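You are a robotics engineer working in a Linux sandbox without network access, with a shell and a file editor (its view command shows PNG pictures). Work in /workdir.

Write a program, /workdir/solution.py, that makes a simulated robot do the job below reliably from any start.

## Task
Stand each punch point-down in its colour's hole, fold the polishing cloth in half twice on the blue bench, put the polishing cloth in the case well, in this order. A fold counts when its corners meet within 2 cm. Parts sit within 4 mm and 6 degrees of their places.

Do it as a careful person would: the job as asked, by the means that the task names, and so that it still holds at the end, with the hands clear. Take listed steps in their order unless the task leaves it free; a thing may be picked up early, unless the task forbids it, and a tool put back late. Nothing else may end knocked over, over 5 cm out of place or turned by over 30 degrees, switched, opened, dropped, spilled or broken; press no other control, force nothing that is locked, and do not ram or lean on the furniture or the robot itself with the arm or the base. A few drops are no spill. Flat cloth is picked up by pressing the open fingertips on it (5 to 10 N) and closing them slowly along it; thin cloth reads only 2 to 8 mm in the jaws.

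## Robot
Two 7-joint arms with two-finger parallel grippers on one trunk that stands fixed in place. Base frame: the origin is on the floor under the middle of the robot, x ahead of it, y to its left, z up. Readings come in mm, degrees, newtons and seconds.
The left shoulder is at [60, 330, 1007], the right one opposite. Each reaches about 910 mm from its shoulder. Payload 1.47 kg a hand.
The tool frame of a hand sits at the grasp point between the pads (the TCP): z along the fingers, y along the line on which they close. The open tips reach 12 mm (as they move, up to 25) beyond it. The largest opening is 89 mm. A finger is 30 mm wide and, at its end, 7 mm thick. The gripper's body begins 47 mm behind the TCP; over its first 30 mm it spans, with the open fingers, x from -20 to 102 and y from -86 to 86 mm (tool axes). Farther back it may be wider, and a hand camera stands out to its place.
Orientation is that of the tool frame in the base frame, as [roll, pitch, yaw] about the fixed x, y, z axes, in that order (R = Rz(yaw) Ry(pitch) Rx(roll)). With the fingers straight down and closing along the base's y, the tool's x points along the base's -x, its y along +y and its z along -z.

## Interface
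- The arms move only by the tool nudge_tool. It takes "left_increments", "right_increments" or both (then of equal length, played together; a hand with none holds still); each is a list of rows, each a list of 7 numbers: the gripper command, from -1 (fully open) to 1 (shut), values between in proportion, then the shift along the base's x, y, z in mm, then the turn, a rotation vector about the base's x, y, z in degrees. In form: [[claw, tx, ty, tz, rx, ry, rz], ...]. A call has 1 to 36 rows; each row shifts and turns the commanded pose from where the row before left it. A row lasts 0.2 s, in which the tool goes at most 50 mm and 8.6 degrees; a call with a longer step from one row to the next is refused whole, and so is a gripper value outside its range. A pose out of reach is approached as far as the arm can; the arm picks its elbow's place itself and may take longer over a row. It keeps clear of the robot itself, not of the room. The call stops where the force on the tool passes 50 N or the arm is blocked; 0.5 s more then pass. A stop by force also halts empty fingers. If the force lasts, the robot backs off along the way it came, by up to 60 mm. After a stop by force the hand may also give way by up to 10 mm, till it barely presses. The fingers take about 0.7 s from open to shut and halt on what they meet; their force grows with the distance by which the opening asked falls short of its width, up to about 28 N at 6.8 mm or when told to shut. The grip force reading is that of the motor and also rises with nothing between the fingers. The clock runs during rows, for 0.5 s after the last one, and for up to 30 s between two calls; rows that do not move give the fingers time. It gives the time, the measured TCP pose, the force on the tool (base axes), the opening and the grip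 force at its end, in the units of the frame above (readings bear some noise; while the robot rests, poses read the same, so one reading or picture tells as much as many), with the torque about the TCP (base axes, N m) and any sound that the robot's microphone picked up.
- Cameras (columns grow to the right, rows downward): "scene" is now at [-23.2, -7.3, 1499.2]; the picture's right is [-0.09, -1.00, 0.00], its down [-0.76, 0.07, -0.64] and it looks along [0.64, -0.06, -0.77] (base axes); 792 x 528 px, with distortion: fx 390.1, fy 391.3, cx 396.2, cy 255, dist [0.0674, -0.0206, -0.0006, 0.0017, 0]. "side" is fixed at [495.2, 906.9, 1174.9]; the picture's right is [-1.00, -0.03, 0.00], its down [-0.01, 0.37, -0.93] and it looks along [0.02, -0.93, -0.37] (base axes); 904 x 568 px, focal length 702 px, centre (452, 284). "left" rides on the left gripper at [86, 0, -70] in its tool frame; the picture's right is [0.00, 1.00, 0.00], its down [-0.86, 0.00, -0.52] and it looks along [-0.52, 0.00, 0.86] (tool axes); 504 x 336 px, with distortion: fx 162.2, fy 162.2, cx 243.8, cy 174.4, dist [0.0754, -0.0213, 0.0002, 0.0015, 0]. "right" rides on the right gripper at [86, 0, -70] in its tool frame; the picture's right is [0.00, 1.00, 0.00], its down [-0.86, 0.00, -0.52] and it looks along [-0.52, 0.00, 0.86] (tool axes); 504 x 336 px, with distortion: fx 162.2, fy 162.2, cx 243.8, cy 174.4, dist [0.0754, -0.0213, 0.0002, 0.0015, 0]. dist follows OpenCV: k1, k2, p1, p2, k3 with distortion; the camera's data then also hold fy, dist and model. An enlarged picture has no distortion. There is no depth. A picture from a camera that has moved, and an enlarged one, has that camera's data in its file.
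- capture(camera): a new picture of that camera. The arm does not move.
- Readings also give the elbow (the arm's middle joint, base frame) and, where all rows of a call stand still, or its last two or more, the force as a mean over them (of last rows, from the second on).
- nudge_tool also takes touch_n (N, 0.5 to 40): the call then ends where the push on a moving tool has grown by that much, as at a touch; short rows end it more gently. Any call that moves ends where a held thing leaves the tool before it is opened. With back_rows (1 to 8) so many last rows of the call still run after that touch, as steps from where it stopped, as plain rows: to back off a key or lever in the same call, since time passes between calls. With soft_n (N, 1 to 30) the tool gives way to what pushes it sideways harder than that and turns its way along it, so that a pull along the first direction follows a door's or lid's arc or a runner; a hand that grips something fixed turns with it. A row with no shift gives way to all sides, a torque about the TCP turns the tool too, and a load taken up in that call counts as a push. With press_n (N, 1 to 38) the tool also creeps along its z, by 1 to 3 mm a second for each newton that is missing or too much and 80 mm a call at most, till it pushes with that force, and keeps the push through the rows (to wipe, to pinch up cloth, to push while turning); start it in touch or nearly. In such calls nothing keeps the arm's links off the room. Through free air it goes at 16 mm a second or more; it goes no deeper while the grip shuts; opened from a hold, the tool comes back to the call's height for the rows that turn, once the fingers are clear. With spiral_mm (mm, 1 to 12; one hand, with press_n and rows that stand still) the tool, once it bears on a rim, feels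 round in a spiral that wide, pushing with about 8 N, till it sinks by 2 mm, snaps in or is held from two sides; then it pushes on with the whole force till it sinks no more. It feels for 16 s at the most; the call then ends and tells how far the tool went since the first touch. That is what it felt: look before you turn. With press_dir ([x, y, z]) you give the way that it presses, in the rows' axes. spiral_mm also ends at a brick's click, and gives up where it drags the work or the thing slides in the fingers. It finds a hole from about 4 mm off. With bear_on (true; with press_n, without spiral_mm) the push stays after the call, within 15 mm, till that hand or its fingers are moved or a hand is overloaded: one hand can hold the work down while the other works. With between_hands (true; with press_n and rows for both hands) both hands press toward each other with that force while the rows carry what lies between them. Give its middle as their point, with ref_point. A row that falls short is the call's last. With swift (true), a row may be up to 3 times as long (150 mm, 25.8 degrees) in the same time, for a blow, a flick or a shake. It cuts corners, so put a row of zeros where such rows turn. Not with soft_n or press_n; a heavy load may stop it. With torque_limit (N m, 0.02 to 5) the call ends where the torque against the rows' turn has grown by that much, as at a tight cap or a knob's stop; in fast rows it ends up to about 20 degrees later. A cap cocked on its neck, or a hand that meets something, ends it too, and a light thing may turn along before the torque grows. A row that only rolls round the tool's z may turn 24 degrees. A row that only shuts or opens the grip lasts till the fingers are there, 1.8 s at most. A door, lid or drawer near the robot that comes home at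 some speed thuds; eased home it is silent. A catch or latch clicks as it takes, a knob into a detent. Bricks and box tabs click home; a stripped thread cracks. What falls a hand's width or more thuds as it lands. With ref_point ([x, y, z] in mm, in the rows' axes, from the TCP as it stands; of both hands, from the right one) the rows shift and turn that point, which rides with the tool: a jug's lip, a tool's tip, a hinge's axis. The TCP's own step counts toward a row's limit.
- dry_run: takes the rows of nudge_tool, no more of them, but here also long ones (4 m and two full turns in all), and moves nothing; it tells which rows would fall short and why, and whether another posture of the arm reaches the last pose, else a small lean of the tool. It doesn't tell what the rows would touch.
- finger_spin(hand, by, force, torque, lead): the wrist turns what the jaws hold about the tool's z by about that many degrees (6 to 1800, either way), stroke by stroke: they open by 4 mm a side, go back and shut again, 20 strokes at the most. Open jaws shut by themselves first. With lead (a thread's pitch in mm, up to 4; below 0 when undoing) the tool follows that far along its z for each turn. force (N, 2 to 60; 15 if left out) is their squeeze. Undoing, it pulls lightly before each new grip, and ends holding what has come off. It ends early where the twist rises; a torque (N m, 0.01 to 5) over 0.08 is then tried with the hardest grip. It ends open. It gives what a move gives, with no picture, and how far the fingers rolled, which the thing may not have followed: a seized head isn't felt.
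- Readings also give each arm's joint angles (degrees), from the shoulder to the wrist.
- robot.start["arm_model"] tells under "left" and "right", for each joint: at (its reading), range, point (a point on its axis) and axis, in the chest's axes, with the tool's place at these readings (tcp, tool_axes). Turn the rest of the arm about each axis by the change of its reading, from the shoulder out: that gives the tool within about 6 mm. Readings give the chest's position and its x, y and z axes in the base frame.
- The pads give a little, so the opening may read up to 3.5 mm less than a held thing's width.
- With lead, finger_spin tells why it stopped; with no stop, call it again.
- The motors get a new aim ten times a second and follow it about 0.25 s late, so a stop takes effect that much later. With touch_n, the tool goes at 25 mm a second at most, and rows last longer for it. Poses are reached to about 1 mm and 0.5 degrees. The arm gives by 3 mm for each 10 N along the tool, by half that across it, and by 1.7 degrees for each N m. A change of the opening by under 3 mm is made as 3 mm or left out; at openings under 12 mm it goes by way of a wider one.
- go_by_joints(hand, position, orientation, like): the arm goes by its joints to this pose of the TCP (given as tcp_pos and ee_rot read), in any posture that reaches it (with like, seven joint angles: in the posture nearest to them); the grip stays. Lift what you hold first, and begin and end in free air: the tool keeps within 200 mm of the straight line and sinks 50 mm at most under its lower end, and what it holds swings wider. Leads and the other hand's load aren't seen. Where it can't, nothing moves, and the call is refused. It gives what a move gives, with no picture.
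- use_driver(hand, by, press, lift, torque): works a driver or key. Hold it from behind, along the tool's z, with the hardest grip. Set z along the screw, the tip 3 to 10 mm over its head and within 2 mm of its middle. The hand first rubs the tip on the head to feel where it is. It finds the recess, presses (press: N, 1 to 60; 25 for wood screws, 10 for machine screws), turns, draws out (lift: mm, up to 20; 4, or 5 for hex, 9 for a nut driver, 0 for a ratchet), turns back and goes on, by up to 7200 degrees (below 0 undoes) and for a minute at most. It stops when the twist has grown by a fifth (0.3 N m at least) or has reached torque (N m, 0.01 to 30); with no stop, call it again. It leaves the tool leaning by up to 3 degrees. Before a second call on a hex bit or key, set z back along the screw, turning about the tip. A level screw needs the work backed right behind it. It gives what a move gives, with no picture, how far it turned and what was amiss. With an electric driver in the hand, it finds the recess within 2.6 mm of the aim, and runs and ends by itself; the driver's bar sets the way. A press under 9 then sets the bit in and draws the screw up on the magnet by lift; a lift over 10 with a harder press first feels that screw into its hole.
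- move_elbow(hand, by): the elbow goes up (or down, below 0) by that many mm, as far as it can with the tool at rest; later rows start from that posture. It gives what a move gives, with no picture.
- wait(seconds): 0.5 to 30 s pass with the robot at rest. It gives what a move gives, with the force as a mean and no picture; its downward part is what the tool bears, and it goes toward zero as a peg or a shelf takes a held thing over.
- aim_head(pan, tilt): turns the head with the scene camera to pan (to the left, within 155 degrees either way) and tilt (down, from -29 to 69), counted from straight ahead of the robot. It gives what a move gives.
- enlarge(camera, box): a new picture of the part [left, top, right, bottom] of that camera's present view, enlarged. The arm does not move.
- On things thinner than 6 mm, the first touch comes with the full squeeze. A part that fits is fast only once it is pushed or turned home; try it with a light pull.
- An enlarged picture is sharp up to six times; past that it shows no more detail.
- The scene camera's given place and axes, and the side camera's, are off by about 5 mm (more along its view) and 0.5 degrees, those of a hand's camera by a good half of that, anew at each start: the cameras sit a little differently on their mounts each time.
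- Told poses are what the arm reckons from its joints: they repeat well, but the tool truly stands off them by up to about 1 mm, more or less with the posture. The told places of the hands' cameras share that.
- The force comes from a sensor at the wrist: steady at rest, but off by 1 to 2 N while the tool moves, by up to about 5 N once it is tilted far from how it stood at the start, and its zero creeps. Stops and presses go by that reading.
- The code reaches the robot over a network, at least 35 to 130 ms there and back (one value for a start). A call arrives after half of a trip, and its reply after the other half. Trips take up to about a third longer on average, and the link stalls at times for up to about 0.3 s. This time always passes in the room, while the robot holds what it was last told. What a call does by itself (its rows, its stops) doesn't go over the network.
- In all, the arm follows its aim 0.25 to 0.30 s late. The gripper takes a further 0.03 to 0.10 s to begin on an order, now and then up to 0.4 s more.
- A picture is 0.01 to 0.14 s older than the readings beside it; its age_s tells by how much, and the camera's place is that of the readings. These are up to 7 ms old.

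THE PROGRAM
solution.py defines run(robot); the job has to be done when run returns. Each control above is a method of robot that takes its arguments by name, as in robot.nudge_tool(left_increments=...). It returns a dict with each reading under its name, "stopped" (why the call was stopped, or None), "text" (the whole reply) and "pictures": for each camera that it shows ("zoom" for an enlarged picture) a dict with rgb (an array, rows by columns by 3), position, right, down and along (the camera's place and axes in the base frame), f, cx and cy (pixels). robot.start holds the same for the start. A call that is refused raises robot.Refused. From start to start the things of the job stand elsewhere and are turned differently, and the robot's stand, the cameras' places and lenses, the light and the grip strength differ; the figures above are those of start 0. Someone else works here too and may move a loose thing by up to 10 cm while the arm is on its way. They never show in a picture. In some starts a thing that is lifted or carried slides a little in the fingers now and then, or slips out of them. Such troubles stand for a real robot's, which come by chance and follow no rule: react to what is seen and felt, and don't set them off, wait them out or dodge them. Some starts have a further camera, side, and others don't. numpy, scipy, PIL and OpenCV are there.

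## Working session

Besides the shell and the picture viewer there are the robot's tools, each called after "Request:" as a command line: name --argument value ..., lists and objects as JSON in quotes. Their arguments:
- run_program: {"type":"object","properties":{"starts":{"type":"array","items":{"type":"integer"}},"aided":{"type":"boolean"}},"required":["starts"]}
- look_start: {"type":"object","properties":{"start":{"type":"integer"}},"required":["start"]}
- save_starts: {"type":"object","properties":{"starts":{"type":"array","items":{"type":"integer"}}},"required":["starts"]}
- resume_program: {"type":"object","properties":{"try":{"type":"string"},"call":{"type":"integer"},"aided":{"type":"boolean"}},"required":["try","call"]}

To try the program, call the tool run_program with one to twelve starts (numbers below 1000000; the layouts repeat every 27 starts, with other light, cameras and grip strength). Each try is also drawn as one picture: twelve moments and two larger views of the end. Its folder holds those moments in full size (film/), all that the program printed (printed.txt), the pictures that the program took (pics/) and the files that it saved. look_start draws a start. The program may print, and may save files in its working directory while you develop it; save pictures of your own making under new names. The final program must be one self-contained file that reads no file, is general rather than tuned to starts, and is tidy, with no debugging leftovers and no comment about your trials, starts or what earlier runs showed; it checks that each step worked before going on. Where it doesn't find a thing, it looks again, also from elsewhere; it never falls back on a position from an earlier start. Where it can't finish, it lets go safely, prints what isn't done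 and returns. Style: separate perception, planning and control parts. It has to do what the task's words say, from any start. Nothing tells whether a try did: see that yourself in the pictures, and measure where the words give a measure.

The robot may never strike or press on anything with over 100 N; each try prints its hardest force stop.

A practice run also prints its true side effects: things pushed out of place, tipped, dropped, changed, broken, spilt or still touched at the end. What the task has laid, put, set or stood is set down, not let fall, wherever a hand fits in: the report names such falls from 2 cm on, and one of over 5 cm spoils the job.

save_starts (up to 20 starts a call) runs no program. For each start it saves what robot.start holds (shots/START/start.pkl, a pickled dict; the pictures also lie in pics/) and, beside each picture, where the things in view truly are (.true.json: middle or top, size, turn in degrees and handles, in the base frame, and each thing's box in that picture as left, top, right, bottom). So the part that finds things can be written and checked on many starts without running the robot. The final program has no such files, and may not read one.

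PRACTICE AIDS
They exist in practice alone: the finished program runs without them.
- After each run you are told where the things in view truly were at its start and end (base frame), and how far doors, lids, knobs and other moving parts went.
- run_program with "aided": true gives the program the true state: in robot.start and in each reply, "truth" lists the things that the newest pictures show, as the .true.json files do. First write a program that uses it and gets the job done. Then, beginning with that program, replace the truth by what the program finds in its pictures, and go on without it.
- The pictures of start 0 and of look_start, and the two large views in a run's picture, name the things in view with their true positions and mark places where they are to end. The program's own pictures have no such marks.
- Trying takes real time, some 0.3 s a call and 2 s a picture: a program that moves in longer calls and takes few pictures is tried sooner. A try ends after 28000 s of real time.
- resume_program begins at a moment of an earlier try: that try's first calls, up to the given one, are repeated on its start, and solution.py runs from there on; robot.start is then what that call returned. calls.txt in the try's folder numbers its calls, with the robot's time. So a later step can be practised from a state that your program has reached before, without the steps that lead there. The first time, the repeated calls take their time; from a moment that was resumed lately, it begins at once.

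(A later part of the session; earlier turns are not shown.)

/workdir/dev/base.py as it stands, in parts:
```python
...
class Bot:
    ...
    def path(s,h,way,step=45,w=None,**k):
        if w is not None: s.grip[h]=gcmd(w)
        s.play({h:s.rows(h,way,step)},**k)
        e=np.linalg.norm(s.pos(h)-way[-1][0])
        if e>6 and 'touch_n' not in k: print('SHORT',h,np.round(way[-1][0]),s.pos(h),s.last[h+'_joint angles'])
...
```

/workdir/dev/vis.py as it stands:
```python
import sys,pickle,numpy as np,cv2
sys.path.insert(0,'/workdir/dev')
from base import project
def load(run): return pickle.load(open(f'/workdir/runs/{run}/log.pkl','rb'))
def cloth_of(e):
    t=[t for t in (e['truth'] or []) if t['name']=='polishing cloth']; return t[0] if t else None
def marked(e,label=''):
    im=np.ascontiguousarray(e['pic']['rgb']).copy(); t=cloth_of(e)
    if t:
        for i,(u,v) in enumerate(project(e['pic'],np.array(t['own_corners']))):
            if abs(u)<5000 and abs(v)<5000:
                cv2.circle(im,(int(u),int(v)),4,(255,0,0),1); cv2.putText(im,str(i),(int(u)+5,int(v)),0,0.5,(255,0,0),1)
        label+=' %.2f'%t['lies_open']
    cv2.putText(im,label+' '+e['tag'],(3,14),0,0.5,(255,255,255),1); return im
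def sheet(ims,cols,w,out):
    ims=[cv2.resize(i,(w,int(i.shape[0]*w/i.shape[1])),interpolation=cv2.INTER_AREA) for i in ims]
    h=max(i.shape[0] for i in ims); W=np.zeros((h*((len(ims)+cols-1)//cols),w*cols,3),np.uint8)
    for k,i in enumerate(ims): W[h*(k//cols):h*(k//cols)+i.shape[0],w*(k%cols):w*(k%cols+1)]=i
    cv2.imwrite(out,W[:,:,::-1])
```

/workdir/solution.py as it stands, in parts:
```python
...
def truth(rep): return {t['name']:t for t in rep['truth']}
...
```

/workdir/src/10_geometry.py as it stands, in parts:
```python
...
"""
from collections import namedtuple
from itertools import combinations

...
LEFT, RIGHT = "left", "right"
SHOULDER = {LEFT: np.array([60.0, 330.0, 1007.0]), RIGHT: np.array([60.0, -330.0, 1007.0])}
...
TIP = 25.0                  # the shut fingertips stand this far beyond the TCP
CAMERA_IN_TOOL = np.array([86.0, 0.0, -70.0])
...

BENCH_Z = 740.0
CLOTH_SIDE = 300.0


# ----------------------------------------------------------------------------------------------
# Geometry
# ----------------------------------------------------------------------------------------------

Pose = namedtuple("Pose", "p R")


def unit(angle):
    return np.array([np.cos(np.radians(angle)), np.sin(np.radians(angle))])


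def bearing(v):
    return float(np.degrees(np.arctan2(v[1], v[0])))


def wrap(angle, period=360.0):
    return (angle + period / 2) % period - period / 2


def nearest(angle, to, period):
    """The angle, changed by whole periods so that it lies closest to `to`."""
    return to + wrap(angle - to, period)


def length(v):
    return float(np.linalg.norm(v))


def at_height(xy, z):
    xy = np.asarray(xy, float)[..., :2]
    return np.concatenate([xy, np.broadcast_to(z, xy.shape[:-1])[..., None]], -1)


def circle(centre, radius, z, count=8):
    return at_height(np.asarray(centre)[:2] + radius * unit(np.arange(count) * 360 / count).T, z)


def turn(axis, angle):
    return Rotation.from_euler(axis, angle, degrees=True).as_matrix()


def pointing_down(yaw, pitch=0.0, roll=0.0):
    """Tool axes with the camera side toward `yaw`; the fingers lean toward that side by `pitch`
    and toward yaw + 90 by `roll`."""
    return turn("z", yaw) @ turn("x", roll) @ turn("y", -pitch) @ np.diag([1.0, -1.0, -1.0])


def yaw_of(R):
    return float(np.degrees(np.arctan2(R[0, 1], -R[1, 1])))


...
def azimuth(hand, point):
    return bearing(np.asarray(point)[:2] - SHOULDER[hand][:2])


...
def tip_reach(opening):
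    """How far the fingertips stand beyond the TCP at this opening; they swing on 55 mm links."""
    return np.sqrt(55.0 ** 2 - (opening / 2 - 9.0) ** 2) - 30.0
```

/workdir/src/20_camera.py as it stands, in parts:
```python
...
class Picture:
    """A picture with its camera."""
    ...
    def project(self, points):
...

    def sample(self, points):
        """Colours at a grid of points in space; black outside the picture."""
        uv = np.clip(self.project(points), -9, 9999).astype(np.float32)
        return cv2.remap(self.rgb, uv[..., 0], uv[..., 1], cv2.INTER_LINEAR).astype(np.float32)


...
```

View /workdir/v/b.png

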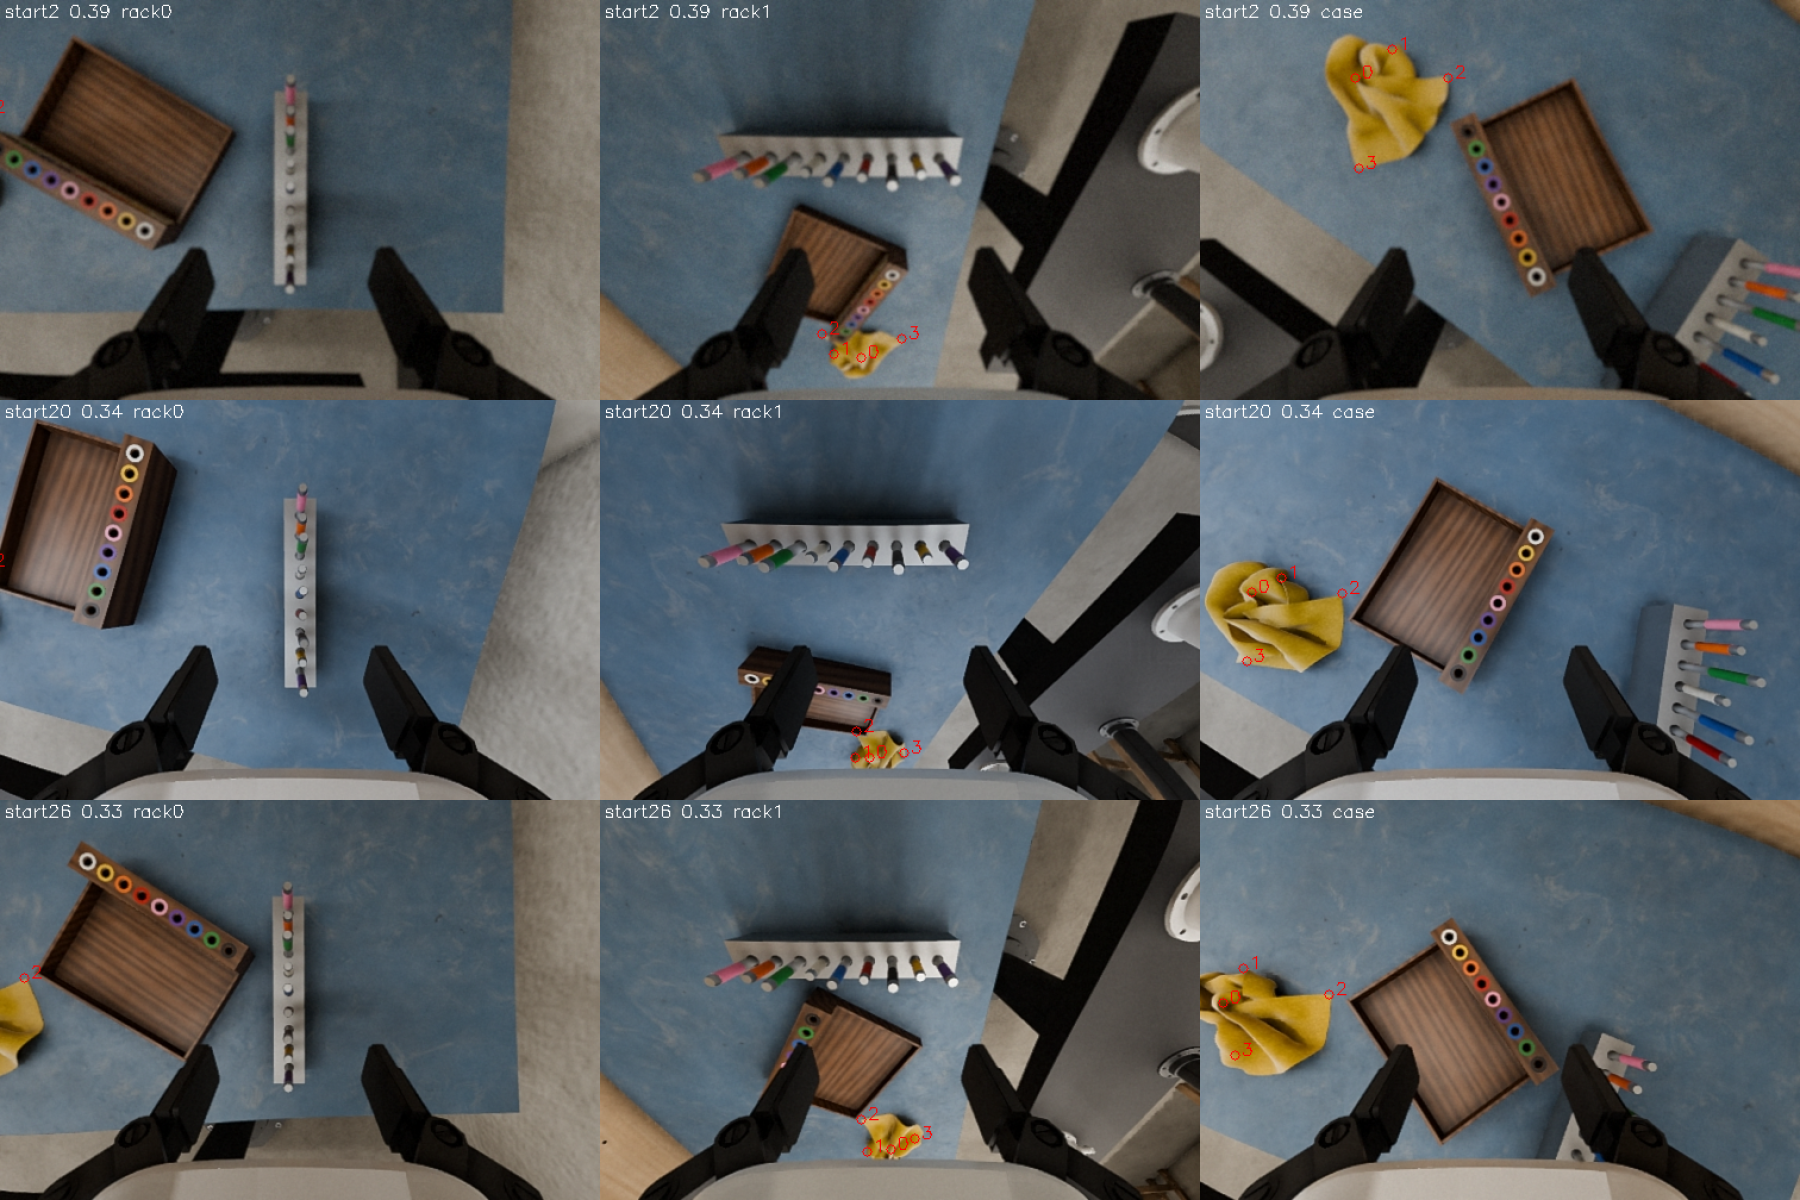

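```bash
cd /workdir; python - <<'E'
import json,glob,numpy as np
for s in range(27):
    T={}
    for f in glob.glob(f'shots/{s}/pics/*.true.json')+glob.glob(f'shots/{s+27}/pics/*.true.json'):
        for t in json.load(open(f))['things']: T[t['name']]=t
    c=T['gift case']; r=T.get('tempering block',{'centre':[0,0],'yaw':None}); b=T['blue bench']
    a=np.radians(c['yaw']); H=np.array(c['centre'][:2])+92*np.array([-np.sin(a),np.cos(a)]); u=np.array([np.cos(a),np.sin(a)])
    w,k=H-124*u,H+124*u
    dR=lambda p:np.hypot(p[0]-60,p[1]+330); dL=lambda p:np.hypot(p[0]-60,p[1]-330)
    P=[T[n+' grip punch']['centre'] for n in('purple','pink') if n+' grip punch' in T]
    print(s,'xe %d'%(b['top'][0]-405),'case',np.int_(c['centre'][:2]),c['yaw'],'w',np.int_(w),'k',np.int_(k),'dR %.0f %.0f dL %.0f %.0f'%(dR(w),dR(k),dL(w),dL(k)),'rack',[np.int_(p[:2]).tolist() for p in P],[round(dR(p)) for p in P],'cl',np.int_(T['polishing cloth']['centre'][:2]))
E
python - <<'E'
import pickle
s=pickle.load(open('/workdir/shots/0/start.pkl','rb'))
print(s['arm_model']['right']); print([k for k in s])
E
```

```text
0 xe 350 case [584  55] -21.0 w [501 185] k [732  96] dR 678 797 dL 464 712 rack [[548, -223], [795, -246]] [500, 740] cl [578 357]
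1 xe 350 case [700 -64] -178.0 w [ 827 -151] k [ 579 -160] dR 788 546 dL 906 714 rack [[380, -358], [626, -385]] [321, 569] cl [505 218]
2 xe 350 case [633 -26] 60.0 w [491 -87] k [615 127] dR 495 719 dL 600 591 rack [[429, -311], [677, -312]] [369, 617] cl [595 313]
3 xe 400 case [640 -72] 76.0 w [ 520 -170] k [580  70] dR 488 657 dL 680 582 rack [[453, -375], [697, -334]] [396, 637] cl [538 262]
4 xe 350 case [707 -45] 172.0 w [ 816 -153] k [ 571 -118] dR 777 553 dL 898 680 rack [[455, -323], [703, -322]] [395, 643] cl [552 258]
5 xe 400 case [673 -53] -103.0 w [790  47] k [ 734 -194] dR 822 688 dL 783 855 rack [[448, -298], [690, -354]] [389, 630] cl [555 295]
6 xe 350 case [690  84] 170.0 w [796 -28] k [551  14] dR 796 601 dL 819 584 rack [[536, -181], [774, -251]] [499, 718] cl [549 434]
7 xe 350 case [696   9] 66.0 w [561 -66] k [662 159] dR 566 776 dL 640 626 rack [[425, -273], [670, -231]] [369, 618] cl [580 359]
8 xe 450 case [686 -80] 92.0 w [ 598 -207] k [589  40] dR 552 647 dL 761 604 rack [[585, -406], [829, -364]] [530, 770] cl [677 242]
9 xe 400 case [708 -91] 104.0 w [ 648 -233] k [588   7] dR 597 627 dL 815 620 rack [[474, -367], [719, -408]] [416, 664] cl [548 296]
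10 xe 350 case [ 736 -103] 33.0 w [581 -93] k [789  41] dR 573 819 dL 672 785 rack [[539, -402], [775, -479]] [484, 730] cl [514 234]
11 xe 250 case [682 -45] -19.0 w [594  82] k [829   1] dR 675 838 dL 589 836 rack [[385, -350], [628, -300]] [326, 569] cl [444 318]
12 xe 400 case [699  48] 85.0 w [596 -67] k [618 179] dR 597 756 dL 668 578 rack [[434, -217], [679, -261]] [391, 623] cl [531 357]
13 xe 350 case [618 -22] -153.0 w [770 -47] k [ 549 -160] dR 764 518 dL 804 693 rack [[479, -300], [718, -364]] [420, 659] cl [495 351]
14 xe 300 case [624 -90] -47.0 w [606  63] k [ 775 -117] dR 674 747 dL 608 844 rack [[485, -358], [715, -451]] [426, 666] cl [402 262]
15 xe 350 case [594   2] 172.0 w [ 703 -106] k [458 -71] dR 682 475 dL 778 566 rack [[467, -323], [703, -248]] [407, 648] cl [478 325]
16 xe 400 case [697 -49] -169.0 w [ 836 -115] k [ 592 -162] dR 805 558 dL 895 726 rack [[517, -372], [764, -366]] [459, 705] cl [531 209]
17 xe 350 case [ 741 -128] 45.0 w [ 588 -150] k [763  24] dR 558 788 dL 714 767 rack [[464, -385], [712, -393]] [408, 655] cl [546 232]
18 xe 350 case [661  57] 162.0 w [750 -68] k [514   7] dR 738 566 dL 797 557 rack [[483, -145], [729, -173]] [462, 687] cl [565 397]
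19 xe 300 case [571  83] 8.0 w [435 156] k [680 191] dR 615 811 dL 413 636 rack [[354, -240], [600, -210]] [307, 553] cl [519 358]
20 xe 350 case [682  99] 179.0 w [804   4] k [556   9] dR 816 601 dL 812 591 rack [[551, -331], [789, -262]] [491, 732] cl [476 340]
21 xe 350 case [616 -22] 134.0 w [ 635 -175] k [463   3] dR 596 523 dL 766 519 rack [[481, -304], [729, -285]] [422, 671] cl [542 345]
22 xe 350 case [612 -59] 169.0 w [ 716 -172] k [ 472 -125] dR 675 461 dL 827 615 rack [[487, -364], [723, -289]] [428, 664] cl [512 340]
23 xe 350 case [660 -62] 48.0 w [508 -92] k [674  91] dR 508 745 dL 616 659 rack [[515, -446], [741, -342]] [470, 681] cl [550 266]
24 xe 350 case [ 610 -115] -24.0 w [534  19] k [760 -81] dR 589 743 dL 567 813 rack [[496, -386], [743, -366]] [440, 684] cl [484 274]
25 xe 350 case [ 706 -107] 171.0 w [ 814 -217] k [ 569 -178] dR 762 531 dL 932 720 rack [[474, -406], [721, -397]] [421, 664] cl [511 237]
26 xe 350 case [638 -37] -125.0 w [784  11] k [ 642 -191] dR 801 599 dL 791 782 rack [[450, -280], [697, -291]] [393, 638] cl [548 299]
{'at': [-26.14, 8.39, -14.84, 85.54, 2.13, 86.36, 139.0], 'range': [[-175.0, 175.0], [-116.0, 118.0], [-175.0, 175.0], [-3.0, 181.0], [-175.0, 175.0], [-95.0, 178.0], [-175.0, 175.0]], 'point': [[60.0, -330.0, 0.0], [60.0, -330.0, 0.0], [98.4, -348.8, 289.9], [137.5, -383.0, 282.5], [401.3, -608.1, 337.9], [401.3, -608.1, 337.9], [458.7, -657.9, 240.9]], 'axis': [[0.0, 0.0, 1.0], [0.4405, 0.8977, 0.0], [0.131, -0.0643, 0.9893], [0.6532, 0.7562, -0.0374], [0.7537, -0.6542, -0.0637], [0.6555, 0.7552, -0.0004], [-0.0004, -0.0002, -1.0]], 'slides': [False, False, False, False, False, False, False], 'tcp': [458.6, -658.0, 91.1], 'tool_axes': [[-1.0, -0.0007, 0.0004], [-0.0007, 1.0, -0.0002], [-0.0004, -0.0002, -1.0]]}
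['stopped', 'text', 'time_s', 'left_tcp_pos', 'left_ee_rot', 'left_contact_force', 'left_moment', 'left_gripper_width', 'left_finger_force', 'left_joint angles', 'left_elbow', 'right_tcp_pos', 'right_ee_rot', 'right_contact_force', 'right_moment', 'right_gripper_width', 'right_finger_force', 'right_joint angles', 'right_elbow', 'chest position', 'chest axes', 'head pan, tilt', 'pictures', 'arm_model']
```

```bash
cd /workdir; python - <<'E'
import json,glob,numpy as np
seen=set()
for s in range(40):
    T={}
    for f in glob.glob(f'shots/{s}/pics/*.true.json'):
        for t in json.load(open(f))['things']: T[t['name']]=t
    P=sorted([(t['centre'][0],n.split()[0],t['size'][2],t['tilt']) for n,t in T.items() if 'punch' in n])
    seen.add(tuple(p[1:] for p in P))
for s in seen: print(s)
E
python - <<'E'
import sys; sys.path.insert(0,'/workdir/dev')
from vis import *
L=load('006_start20'); e=[e for e in L if e['tag']=='case'][0]
a=cv2.resize(e['pic']['rgb'][150:330,340:504],None,fx=5,fy=5,interpolation=cv2.INTER_CUBIC)
b=cv2.resize(e['pic']['rgb'][80:260,180:344],None,fx=5,fy=5,interpolation=cv2.INTER_CUBIC)
cv2.imwrite('/workdir/v/a.png',np.hstack([a,b])[:,:,::-1])
E
```

```text
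(('purple', 132.0, 0), ('yellow', 116.0, 0), ('black', 144.0, 0), ('red', 124.0, 0), ('blue', 136.0, 0), ('white', 112.0, 0), ('green', 140.0, 0), ('orange', 120.0, 0), ('pink', 128.0, 0))
```

View /workdir/v/a.png

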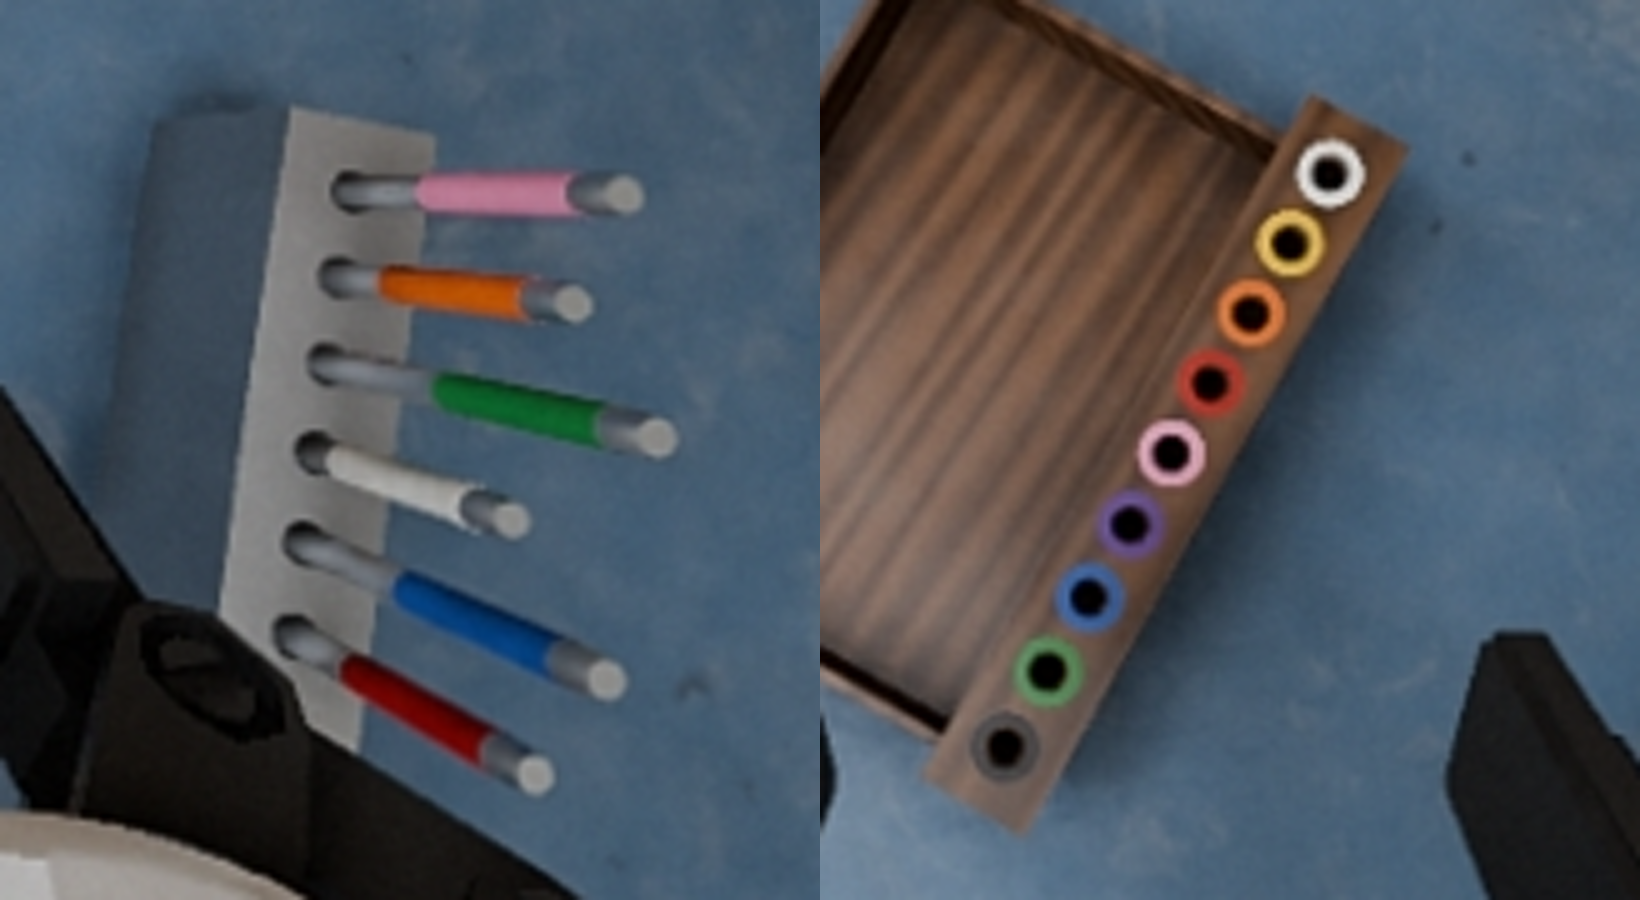

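```bash
cd /workdir; python - <<'E'
s=open('src/10_geometry.py').read()
s=s.replace('''BENCH_Z = 740.0
CLOTH_SIDE = 300.0
''','''BENCH_Z = 740.0
CLOTH_SIDE = 300.0

COLOURS = ("white", "yellow", "orange", "red", "pink", "purple", "blue", "green", "black")
PUNCH_LENGTH = {colour: 112.0 + 4 * i for i, colour in enumerate(COLOURS)}
PUNCH_RADIUS = 6.0
SLEEVE = (12.0, 52.0)       # the coloured grip runs between these distances from the head
PITCH = 31.0                # spacing of the holes, in the case and in the rack
HOLE_TOP = BENCH_Z + 62
HOLE_FLOOR = BENCH_Z + 6    # also the floor of the case well
WELL_RIM = BENCH_Z + 32
''')
s+='''

class Case:
    """The gift case. Its own x runs along the holes from white to black; the well lies toward -y."""

    HALF_LENGTH, BAR_HALF_WIDTH, WELL_MIDDLE, WELL_FRONT = 148.0, 24.0, -111.0, -208.0

    def __init__(self, middle, angle):
        self.middle, self.angle = np.asarray(middle, float), float(angle)
        self.axes = np.array([unit(angle), unit(angle + 90)])

    def place(self, local):
        return self.middle + np.asarray(local, float) @ self.axes

    def local(self, xy):
        return (np.asarray(xy, float)[..., :2] - self.middle) @ self.axes.T

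    def hole(self, colour):
        return self.place([(COLOURS.index(colour) - 4) * PITCH, 0])

    @property
    def well(self):
        return self.place([0, self.WELL_MIDDLE])

    @property
    def corners(self):
        x, back, front = self.HALF_LENGTH, self.BAR_HALF_WIDTH, self.WELL_FRONT
        return self.place([[x, back], [-x, back], [-x, front], [x, front]])


def head_height(colour):
    """Height of the head of a punch that stands in a hole."""
    return HOLE_FLOOR + PUNCH_LENGTH[colour]
'''
open('src/10_geometry.py','w').write(s)
E
cat > src/50_plan_reach.py <<'E'


# ----------------------------------------------------------------------------------------------
# Planning: places in, poses out
# ----------------------------------------------------------------------------------------------

WRIST_REACH = 618.0


def stretch(hand, pose):
    """Distance from the shoulder to the wrist that this pose asks for."""
    along = pose.R[:, 2]
    to_flange = pose.p - 247 * along - SHOULDER[hand]
    across = to_flange - along * (to_flange @ along)
    return length(to_flange - 76 * across / length(across))


def reachable(hand, pose, margin=0.0):
    swivel = abs(wrap(yaw_of(pose.R) - azimuth(hand, pose.p)))
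    return stretch(hand, pose) < WRIST_REACH - margin and swivel < 150


def hand_boxes(opening):
    """The gripper as boxes (low, high) in the tool frame; it is the same on both sides of y = 0."""
    tip, gap = tip_reach(opening), opening / 2
    boxes = [((-15.5, gap, tip - far), (15.5, gap + 7 + 0.4 * far, tip - near))
             for near, far in ((0, 8), (8, 16), (16, 26), (26, 40), (40, 72))]
    boxes += [((-20, 0, -77), (20, gap + 44, -47)),      # knuckles
              ((20, 0, -100), (102, 48, -47)),           # camera
              ((-42, 0, -250), (42, 64, -77)),           # housing
              ((-80, 0, -165), (0, 35, -95))]            # connector
    return np.array(boxes, float)


def clearance(pose, opening, points):
    """Least distance from the gripper to the points."""
    if len(points) == 0:
        return np.inf
    local = (points - pose.p) @ pose.R
    local[:, 1] = np.abs(local[:, 1])
    boxes = hand_boxes(opening)[:, None]
    outside = np.maximum(np.maximum(boxes[:, :, 0] - local, local - boxes[:, :, 1]), 0)
    return float(np.sqrt((outside ** 2).sum(-1).min()))


def punch_points(standing):
    """Points on the surface of standing punches, given as {colour: xy}."""
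    rings = [circle(xy, PUNCH_RADIUS + 0.3, head_height(colour) - drop)
             for colour, xy in standing.items() for drop in (0, 7, 15, 30, 50)]
    return np.concatenate(rings) if rings else np.empty((0, 3))
E
cat > src/52_plan_punch.py <<'E'


FINGER_ROOM = 19.0          # opening with which the fingers pass along a punch
CARRY_HEIGHT = HOLE_TOP + 16


class Hold(namedtuple("Hold", "pitch offset depth")):
    """How a punch sits between the pads: it leaves their end `offset` from the middle, `depth`
    below its head, and hangs upright while the fingers lean by `pitch`."""

    def pose(self, xy, head_z, yaw):
        R = pointing_down(yaw, self.pitch)
        return Pose(at_height(xy, head_z - self.depth) - R @ [self.offset, 0, TIP], R)


def best_yaw(hold, colour, xy, obstacles, yaws):
    """(clearance, yaw) for working at a hole with this hold; no yaw if it is out of reach."""
    raised = CARRY_HEIGHT + PUNCH_LENGTH[colour]
    choices = [(min(clearance(hold.pose(xy, head_height(colour), yaw), FINGER_ROOM, obstacles), 7.0)
                - 0.004 * abs(wrap(yaw - azimuth(RIGHT, xy))), yaw)
               for yaw in yaws if reachable(RIGHT, hold.pose(xy, raised, yaw))]
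    return max(choices, default=(-np.inf, None))


def yaw_at_rack(hold, colour, rack):
    """The jaws close across the rack's row, or nearly so."""
    others = {c: xy for c, xy in rack.punches.items() if c != colour}
    along = nearest(rack.angle, azimuth(RIGHT, rack.punches[colour]), 180)
    return best_yaw(hold, colour, rack.punches[colour], punch_points(others), along + np.arange(-20, 21, 10))


def yaw_at_case(hold, colour, case, placed):
    hole = case.hole(colour)
    return best_yaw(hold, colour, hole, punch_points({c: case.hole(c) for c in placed}),
                    case.angle + np.arange(0, 360, 7.5))


def plan_hold(colour, rack, case, placed):
    """The deepest and most upright hold that reaches both holes and clears the other punches."""
    best_value, best = -np.inf, None
    for pitch in range(0, 56, 5):
        for offset, depth in product((0, -6, -11), (34, 28, 23, 19, 16)):
            hold = Hold(pitch, offset, depth)
            merit = 0.12 * depth + 0.06 * offset - 0.03 * pitch
            if merit + 5 <= best_value or offset + depth * np.sin(np.radians(pitch)) > 16:
                continue
            room = min(yaw_at_rack(hold, colour, rack)[0], yaw_at_case(hold, colour, case, placed)[0], 5)
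            if room + merit > best_value:
                best_value, best = room + merit, hold
    return best
E
sed -i 's/from itertools import combinations/from itertools import combinations, product/' src/10_geometry.py
cat > dev/lib.py <<'E'
import glob,json,pickle
_src=''.join(open(f).read() for f in sorted(glob.glob('/workdir/src/*.py')))
exec(compile(_src,'SRC','exec'))
def things(s):
    T={}
    for f in glob.glob(f'/workdir/shots/{s}/pics/*.true.json')+glob.glob(f'/workdir/shots/{(s+27)%54}/pics/*.true.json'):
        for t in json.load(open(f))['things']: T[t['name']]=t
    return T
def true_case(T):
    c=T['gift case']; return Case(np.array(c['centre'][:2])+92*unit(c['yaw']+90),c['yaw'])
def true_punches(T): return {c:np.array(T[c+' grip punch']['centre'][:2]) for c in COLOURS if c+' grip punch' in T}
E
cat > dev/t_plan.py <<'E'
from lib import *
import time,types
for s in range(27):
    T=things(s); case=true_case(T); P=true_punches(T); rack=types.SimpleNamespace(punches=P,angle=bearing(P['pink']-P['purple'])); placed=[]; out=[]; t=time.time()
    for c in COLOURS[::-1]:
        h=plan_hold(c,rack,case,placed)
        out.append('%d/%d/%d:%.0f,%.0f'%(*h,yaw_at_rack(h,c,rack)[0],yaw_at_case(h,c,case,placed)[0]) if h else 'NONE'); del P[c]; placed.append(c)
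    print(s,*out,'%.0fs'%(time.time()-t))
E
cd dev; python t_plan.py
```

```text
0 30/-6/34:7,7 25/0/34:7,5 30/-6/34:5,6 20/0/34:7,7 15/0/34:6,6 15/0/34:7,7 10/0/34:7,7 5/0/34:7,6 5/0/34:7,7 1s
1 0/0/34:7,7 0/0/34:7,7 0/0/34:7,7 0/0/34:7,7 0/0/34:7,7 10/0/34:7,6 15/0/34:7,5 20/-6/34:7,5 30/-11/34:7,4 1s
2 15/0/34:7,7 10/0/34:7,7 0/0/34:7,7 0/0/34:7,7 0/0/34:7,7 0/0/34:7,7 0/0/34:7,7 0/0/34:7,7 0/0/34:7,7 0s
3 0/0/34:7,7 0/0/34:7,7 0/0/34:7,7 0/0/34:7,7 0/0/34:7,7 0/0/34:7,7 0/0/34:7,7 0/0/34:7,7 0/0/34:7,7 0s
4 0/0/34:7,7 0/0/34:7,7 0/0/34:7,7 0/0/34:7,7 0/0/34:7,7 5/0/34:7,7 15/-6/34:7,7 20/-6/34:7,5 25/-11/28:7,6 1s
5 5/0/34:7,7 15/-6/34:7,5 15/-11/34:5,7 20/-11/28:5,5 25/-11/19:7,6 25/-11/16:7,6 55/0/16:7,4 55/0/16:7,3 35/-6/34:7,-0 4s
6 0/0/34:7,7 0/0/34:7,7 0/0/34:7,7 5/0/34:7,7 15/-6/34:7,7 15/-6/34:7,7 20/-6/34:7,5 30/-11/28:7,5 35/-11/23:7,5 1s
7 25/0/34:7,7 20/0/34:7,7 15/0/34:7,7 10/0/34:7,7 0/0/34:7,7 0/0/34:7,7 0/0/34:7,7 0/0/34:7,7 0/0/34:7,7 1s
8 0/0/34:7,7 10/0/34:7,7 0/0/34:7,7 0/0/34:7,7 25/-6/34:6,7 0/0/34:7,7 15/0/34:7,7 0/0/34:7,7 5/0/34:7,7 1s
9 0/0/34:7,7 0/0/34:7,7 0/0/34:7,7 0/0/34:7,7 0/0/34:7,7 0/0/34:7,7 0/0/34:7,7 0/0/34:7,7 0/0/34:7,7 0s
10 35/-6/34:7,7 30/-6/34:7,7 20/0/34:5,7 15/0/34:7,7 15/0/34:7,7 0/0/34:7,7 10/0/34:7,7 0/0/34:7,7 0/0/34:7,7 1s
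11 40/-6/34:7,7 35/-6/34:7,5 35/-11/34:7,6 25/0/34:7,7 25/-6/34:5,7 15/0/34:7,7 10/0/34:7,7 5/0/34:7,7 5/0/34:7,7 2s
12 20/0/34:7,7 15/0/34:7,7 10/0/34:7,7 5/0/34:7,6 5/0/34:7,7 0/0/34:7,7 0/0/34:7,7 0/0/34:7,7 0/0/34:7,7 1s
13 0/0/34:7,7 0/0/34:7,7 0/0/34:7,7 0/0/34:7,7 0/0/34:7,7 5/0/34:7,7 10/0/34:7,7 15/-6/34:7,7 20/-6/34:7,6 1s
14 20/0/34:7,7 20/0/34:7,7 15/0/34:7,7 15/0/34:7,7 10/0/34:7,7 10/0/34:7,7 5/0/34:7,7 5/0/34:7,7 5/0/34:7,7 1s
15 0/0/34:7,7 0/0/34:7,7 0/0/34:7,7 0/0/34:7,7 0/0/34:7,7 0/0/34:7,7 0/0/34:7,7 0/0/34:7,7 5/0/34:7,7 0s
16 0/0/34:7,7 0/0/34:7,7 0/0/34:7,7 0/0/34:7,7 10/0/34:7,7 10/0/34:7,7 20/-6/34:7,5 25/-11/34:7,6 30/-6/34:7,3 1s
17 30/-6/34:7,7 20/0/34:7,7 15/0/34:7,7 10/0/34:7,7 5/0/34:7,7 0/0/34:7,7 0/0/34:7,7 0/0/34:7,7 0/0/34:7,7 1s
18 0/0/34:7,7 0/0/34:7,7 0/0/34:7,7 0/0/34:7,7 5/0/34:7,7 0/0/34:7,7 5/0/34:7,7 15/-6/34:7,7 20/-6/34:7,5 1s
19 35/-6/34:7,7 25/0/34:7,7 20/0/34:5,7 15/0/34:7,7 10/0/34:7,7 5/0/34:7,7 0/0/34:7,7 0/0/34:7,7 0/0/34:7,7 1s
20 0/0/34:7,7 5/0/34:7,7 0/0/34:7,7 5/0/34:7,7 15/0/34:6,5 15/0/34:7,5 25/-11/34:7,6 30/-11/34:7,4 40/-11/19:7,5 2s
21 0/0/34:7,7 0/0/34:7,7 0/0/34:7,7 0/0/34:7,7 5/0/34:7,7 0/0/34:7,7 0/0/34:7,7 0/0/34:7,7 0/0/34:7,7 0s
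22 0/0/34:7,7 0/0/34:7,7 0/0/34:7,7 0/0/34:7,7 0/0/34:7,7 0/0/34:7,7 0/0/34:7,7 0/0/34:7,7 5/0/34:7,7 0s
23 20/0/34:7,7 10/0/34:7,7 5/0/34:7,7 0/0/34:7,7 5/0/34:7,7 0/0/34:7,7 0/0/34:7,7 0/0/34:7,7 0/0/34:7,7 1s
24 20/0/34:7,7 15/0/34:7,7 10/0/34:7,7 5/0/34:7,7 5/0/34:7,7 0/0/34:7,7 0/0/34:7,7 0/0/34:7,7 0/0/34:7,7 1s
25 0/0/34:7,7 0/0/34:7,7 0/0/34:7,7 0/0/34:7,7 0/0/34:7,7 5/0/34:7,7 10/0/34:7,6 15/-6/34:7,7 25/-11/34:7,6 1s
26 0/0/34:7,7 0/0/34:7,7 0/0/34:7,7 5/0/34:7,7 10/0/34:7,6 15/-6/34:7,7 20/-6/34:7,5 30/-11/28:7,5 35/-11/23:7,5 1s
```

```bash
cd /workdir; cat > src/60_rig.py <<'E'


# ----------------------------------------------------------------------------------------------
# Control
# ----------------------------------------------------------------------------------------------

class Failed(Exception):
    """A step of the job could not be done."""


def jaw_command(opening):
    return float(np.clip(1 - 2 * opening / OPEN, -1, 1))


def swing(hand, start, goal):
    """The turn from start to goal as (change of yaw, change of lean); the yaw goes the way round
    that keeps the wrist within its range."""
    yaws = [nearest(yaw_of(pose.R), azimuth(hand, pose.p), 360) for pose in (start, goal)]
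    lean = turn("z", -yaws[1]) @ goal.R @ (turn("z", -yaws[0]) @ start.R).T
    return yaws[1] - yaws[0], Rotation.from_matrix(lean).as_rotvec(degrees=True)


def rows_needed(hand, start, goal, step):
    yaw, lean = swing(hand, start, goal)
    return int(max(1, np.ceil(length(goal.p - start.p) / step), np.ceil(np.hypot(yaw, length(lean)) / 8)))


def increments(hand, start, goal, count):
    yaw, lean = swing(hand, start, goal)
    first = yaw_of(start.R)
    axes = [turn("z", first + yaw * s) @ Rotation.from_rotvec(lean * s, degrees=True).as_matrix()
            @ turn("z", -first) @ start.R for s in np.linspace(0, 1, count + 1)]
    return [[*(goal.p - start.p) / count, *Rotation.from_matrix(b @ a.T).as_rotvec(degrees=True)]
            for a, b in zip(axes, axes[1:])]


class Rig:
    """The robot's controls, in terms of poses, openings and pictures."""

    STILL = [0.0] * 6

    def __init__(self, robot):
        self.robot = robot
        self.state = robot.start
        self.opening = {hand: OPEN for hand in SHOULDER}
        self.mount_error = {hand: np.zeros(6) for hand in SHOULDER}
        self.wide = {}

    def pose(self, hand):
        R = Rotation.from_euler("xyz", self.state[f"{hand}_ee_rot"], degrees=True).as_matrix()
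        return Pose(np.array(self.state[f"{hand}_tcp_pos"], float), R)

    def force(self, hand):
        return np.array(self.state[f"{hand}_contact_force"], float)

    def width(self, hand):
        return self.state[f"{hand}_gripper_width"]

    def squeeze(self, hand):
        return self.state[f"{hand}_finger_force"]

    def play(self, rows, **options):
        """Runs rows of [opening, shift, turn] for one or both hands; tells why it stopped, if it did."""
        count = max(map(len, rows.values()))
        for first in range(0, count, 36):
            part = {hand: own[first:first + 36] for hand, own in rows.items()}
            self.opening.update({hand: own[-1][0] for hand, own in part.items()})
            self.state = self.robot.nudge_tool(**options, **{
                f"{hand}_increments": [[jaw_command(row[0]), *map(float, row[1:])] for row in own]
                for hand, own in part.items()})
            if self.state["stopped"]:
                break
        return self.state["stopped"]

    def move(self, ways, step=48.0, **options):
        """Takes each hand through its list of poses, leg by leg together."""
        rows = {hand: [] for hand in ways}
        at = {hand: self.pose(hand) for hand in ways}
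        for leg in range(max(map(len, ways.values()))):
            goal = {hand: way[min(leg, len(way) - 1)] for hand, way in ways.items()}
            count = max(rows_needed(hand, at[hand], goal[hand], step) for hand in ways)
            for hand in ways:
                rows[hand] += [[self.opening[hand], *row] for row in increments(hand, at[hand], goal[hand], count)]
            at = goal
        return self.play(rows, **options)

    def go(self, hand, *poses, opening=None, **options):
        if opening is not None:
            self.opening[hand] = opening
        return self.move({hand: poses}, **options)

    def arrived(self, hand, pose, within=8.0):
        return length(self.pose(hand).p - pose.p) < within

    def raised(self, hand, by):
        pose = self.pose(hand)
        return Pose(pose.p + [0, 0, by], pose.R)

    def jaws(self, hands, *openings, **options):
        return self.play({hand: [[opening, *self.STILL] for opening in openings] for hand in hands}, **options)

    def rest(self, hand, pose):
        """Goes by the joints, which also unwinds the arm into its usual posture."""
        angles = Rotation.from_matrix(pose.R).as_euler("xyz", degrees=True)
        try:
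            self.state = self.robot.go_by_joints(hand=hand, position=pose.p.tolist(), orientation=angles.tolist(),
                                                 like=[0, -10, 0, 100, 0, 90, 0])
        except self.robot.Refused:
            self.go(hand, pose)

    def _picture(self, camera, data):
        picture = Picture(data)
        return picture.shifted(self.mount_error[camera]) if camera in SHOULDER else picture

    def capture(self, camera):
        data = self.robot.capture(camera=camera)["pictures"][camera]
        self.wide[camera] = Picture(data), self.pose(camera) if camera in SHOULDER else None
        return self._picture(camera, data)

    def look(self, camera, points):
        """An enlarged picture that just holds these points."""
        if camera not in self.wide:
            self.capture(camera)
        wide, then = self.wide[camera]
        if then is not None:
            now = self.pose(camera)
            points = (points - now.p) @ now.R @ then.R.T + then.p
        box = [int(round(edge)) for edge in wide.frame(points)]
        return self._picture(camera, self.robot.enlarge(camera=camera, box=box)["pictures"]["zoom"])
E
python - <<'E'
s=open('/workdir/src/20_camera.py').read()
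s=s.replace('''    def sample(self, points):''','''    def frame(self, points):
        """The smallest box of the picture's shape that holds the points."""
        uv = self.project(points)
        low, high = uv.min(0), uv.max(0)
        half = self.size / 2 * np.clip(((high - low) / self.size).max(), 1 / 6, 1)
        middle = np.clip((low + high) / 2, half, self.size - half)
        return [*(middle - half), *(middle + half)]

    def shifted(self, error):
        """The same picture, its camera moved (mm) and turned (degrees) along its own axes."""
        other = copy(self)
        other.position = self.position + error[:3] @ self.mount_axes
        other.axes = self.axes @ Rotation.from_rotvec(error[3:] @ self.mount_axes, degrees=True).as_matrix().T
        return other

    def sample(self, points):''')
open('/workdir/src/20_camera.py','w').write(s)
E
python - <<'E'
import pickle,numpy as np
L=pickle.load(open('/workdir/runs/006_start0/log.pkl','rb'))
L=pickle.load(open('/workdir/runs/021_start16/log.pkl','rb'))
from scipy.spatial.transform import Rotation as R
for e in L:
    p=e['pic']
    for h in('left','right'):
        if np.linalg.norm(np.array(e['state'][h+'_tcp_pos'])-p['position'])<130:
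            M=R.from_euler('xyz',e['state'][h+'_ee_rot'],degrees=True).as_matrix()
            print(e['tag'],e['cam'],((p['position']-np.array(e['state'][h+'_tcp_pos']))@M).round(1),(p['along']@M).round(3),p['f'],p['cx'],p['cy'])
E
```

```text
fold1 zoom [ 86.5   0.4 -70.8] [-0.516  0.001  0.856] 351.7 265.1 216.4
fold2 zoom [ 85.8   0.  -70.2] [-0.517 -0.     0.856] 494.3 254.7 214.7
```

```bash
cd /workdir; sed -i 's/self.mount_axes/self.axes/g' src/20_camera.py; sed -i 's/^from collections import namedtuple/from collections import namedtuple\nfrom copy import copy/' src/10_geometry.py
cat > dev/head.py <<'E'


# ---- DEV ----
import pickle, time, sys
class Spy:
    def __init__(s, robot):
        s.r=robot; s.Refused=robot.Refused; s.log=[]; s.t0=time.time(); s.tag=''; s.truth={}; s.n=0
        s.start=robot.start if 'left_tcp_pos' in robot.start else robot.wait(seconds=0.5); s.last=s.start; s.note(robot.start)
    def note(s,r):
        for t in r.get('truth') or []: s.truth[t['name']]=t
    def __getattr__(s,name):
        def call(**k):
            r=getattr(s.r,name)(**k); s.note(r); s.n+=1
            if 'left_tcp_pos' in r:
                s.last=r
                if r['stopped'] and 'touch_n' not in k: print('STOPPED',s.n,r['time_s'],r['stopped'][:150])
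            if name in('capture','enlarge'):
                f=sys._getframe(1); names=[]
                while f: names.append(f.f_code.co_name); f=f.f_back
                who=next((n for n in names if n not in('capture','look','call','<listcomp>','<lambda>')),'')
                s.log.append(dict(tag=(s.tag or who),n=s.n,cam=k['camera'],pic=list(r['pictures'].values())[0],truth=r.get('truth'),state={a:b for a,b in s.last.items() if a not in('pictures','truth','text','arm_model')}))
            return r
        return call
    def show(s,h,tag=''):
        L=s.last; print(tag,'#%d'%s.n,L['time_s'],h[0],L[h+'_tcp_pos'],'F',L[h+'_contact_force'],'w',L[h+'_gripper_width'],L[h+'_finger_force'])
    def save(s): pickle.dump(s.log,open('log.pkl','wb'))
def true_case(T):
    c=T['gift case']; return Case(np.array(c['centre'][:2])+92*unit(c['yaw']+90),c['yaw'])
def true_punches(T): return {c:np.array(T[c+' grip punch']['centre'][:2]) for c in COLOURS if c+' grip punch' in T}
def run(robot):
    global S
    S=Spy(robot)
    try: trial(S)
    finally: S.save(); print('sim',S.last['time_s'],'real %.0f'%(time.time()-S.t0),'calls',S.n)
E
cat > dev/p1.py <<'E'
import types
def camera_pose(target,yaw,distance,pitch=0):
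    R=pointing_down(yaw,pitch); along=R@[-0.517,0,0.856]
    return Pose(np.array(target)-along*distance-R@CAMERA_IN_TOOL,R)
def trial(S):
    rig=Rig(S)
    rig.rest(LEFT,Pose(np.array([330,560,1100.]),pointing_down(20))); rig.rest(RIGHT,Pose(np.array([330,-560,1100.]),pointing_down(-20)))
    S.tag='scene'; rig.capture('scene'); rig.look('scene',circle([620,-130],380,800))
    T=S.truth; case=true_case(T); P=true_punches(T); rack=types.SimpleNamespace(punches=P,angle=bearing(P['pink']-P['purple'])); placed=[]
    mid=np.mean(list(P.values()),0); S.tag='rack'
    rig.go(RIGHT,camera_pose([*mid,840],rack.angle+90,290)); rig.look(RIGHT,circle(mid,160,840))
    az=azimuth(RIGHT,case.middle); S.tag='cal'
    for dy,pt in((80,0),(0,30),(-80,0)):
        p=camera_pose([*case.middle,HOLE_TOP],az+dy,270,pt)
        while not reachable(RIGHT,p): p=Pose(p.p-[*(10*unit(az)),0],p.R)
        rig.go(RIGHT,p); rig.look(RIGHT,np.r_[circle(case.hole('white'),30,HOLE_TOP),circle(case.hole('black'),30,HOLE_TOP)]); S.show(RIGHT,'cal')
    for c in COLOURS[::-1][:3]:
        h=plan_hold(c,rack,case,placed); y0=yaw_at_rack(h,c,rack)[1]; y1=yaw_at_case(h,c,case,placed)[1]; xy=P[c]; top=head_height(c); print(c,h,y0,y1)
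        rig.go(RIGHT,rig.raised(RIGHT,10),h.pose(xy,top+h.depth+50,y0),h.pose(xy,top+h.depth+15,y0),opening=30)
        S.tag='hover '+c; rig.look(RIGHT,np.r_[circle(xy,25,top),circle(xy,25,HOLE_TOP)])
        if c=='black':
            S.tag='finger'; rig.look('scene',np.r_[circle(xy,50,top+100),circle(xy,50,top)])
        rig.go(RIGHT,h.pose(xy,top,y0),touch_n=8); S.show(RIGHT,'down')
        rig.jaws([RIGHT],0); S.show(RIGHT,'grip')
        hi=CARRY_HEIGHT+PUNCH_LENGTH[c]
        rig.go(RIGHT,h.pose(xy,hi,y0),step=25); S.show(RIGHT,'lift')
        hole=case.hole(c); side=case.axes[1]*np.sign(case.local(xy)[1])*45
        rig.go(RIGHT,h.pose(xy+45*unit(rack.angle+90),hi,y0),h.pose(hole+side,hi,y1),h.pose(hole,hi-6,y1)); S.show(RIGHT,'over')
        S.tag='over '+c; rig.look(RIGHT,circle(hole,30,HOLE_TOP)); rig.capture(RIGHT); print(T[c+' grip punch'])
        if c=='black': rig.look('scene',np.r_[circle(hole,50,hi),circle(hole,50,HOLE_TOP)])
        r=rig.go(RIGHT,h.pose(hole,top-3,y1),touch_n=6); S.show(RIGHT,'in'); print(r,h.pose(hole,top,y1).p)
        rig.jaws([RIGHT],FINGER_ROOM); rig.go(RIGHT,h.pose(hole,top+h.depth+30,y1))
        S.tag='done '+c; rig.look(RIGHT,np.r_[circle(hole,25,top),circle(hole,25,HOLE_TOP)]); print(T[c+' grip punch'],hole)
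        del P[c]; placed.append(c)
E
cat > build.sh <<'E'
#!/bin/bash
cd /workdir
if [ $# = 0 ]; then cat src/*.py > solution.py; else (cat src/*.py | sed 's/^def run(robot):/def real_run(robot):/'; cat dev/head.py; for f in "$@"; do cat dev/$f.py; done) > solution.py; fi
python -m pyflakes solution.py 2>/dev/null; python -m py_compile solution.py
E
chmod +x build.sh; ./build.sh p1
```

```text
(no output)
```

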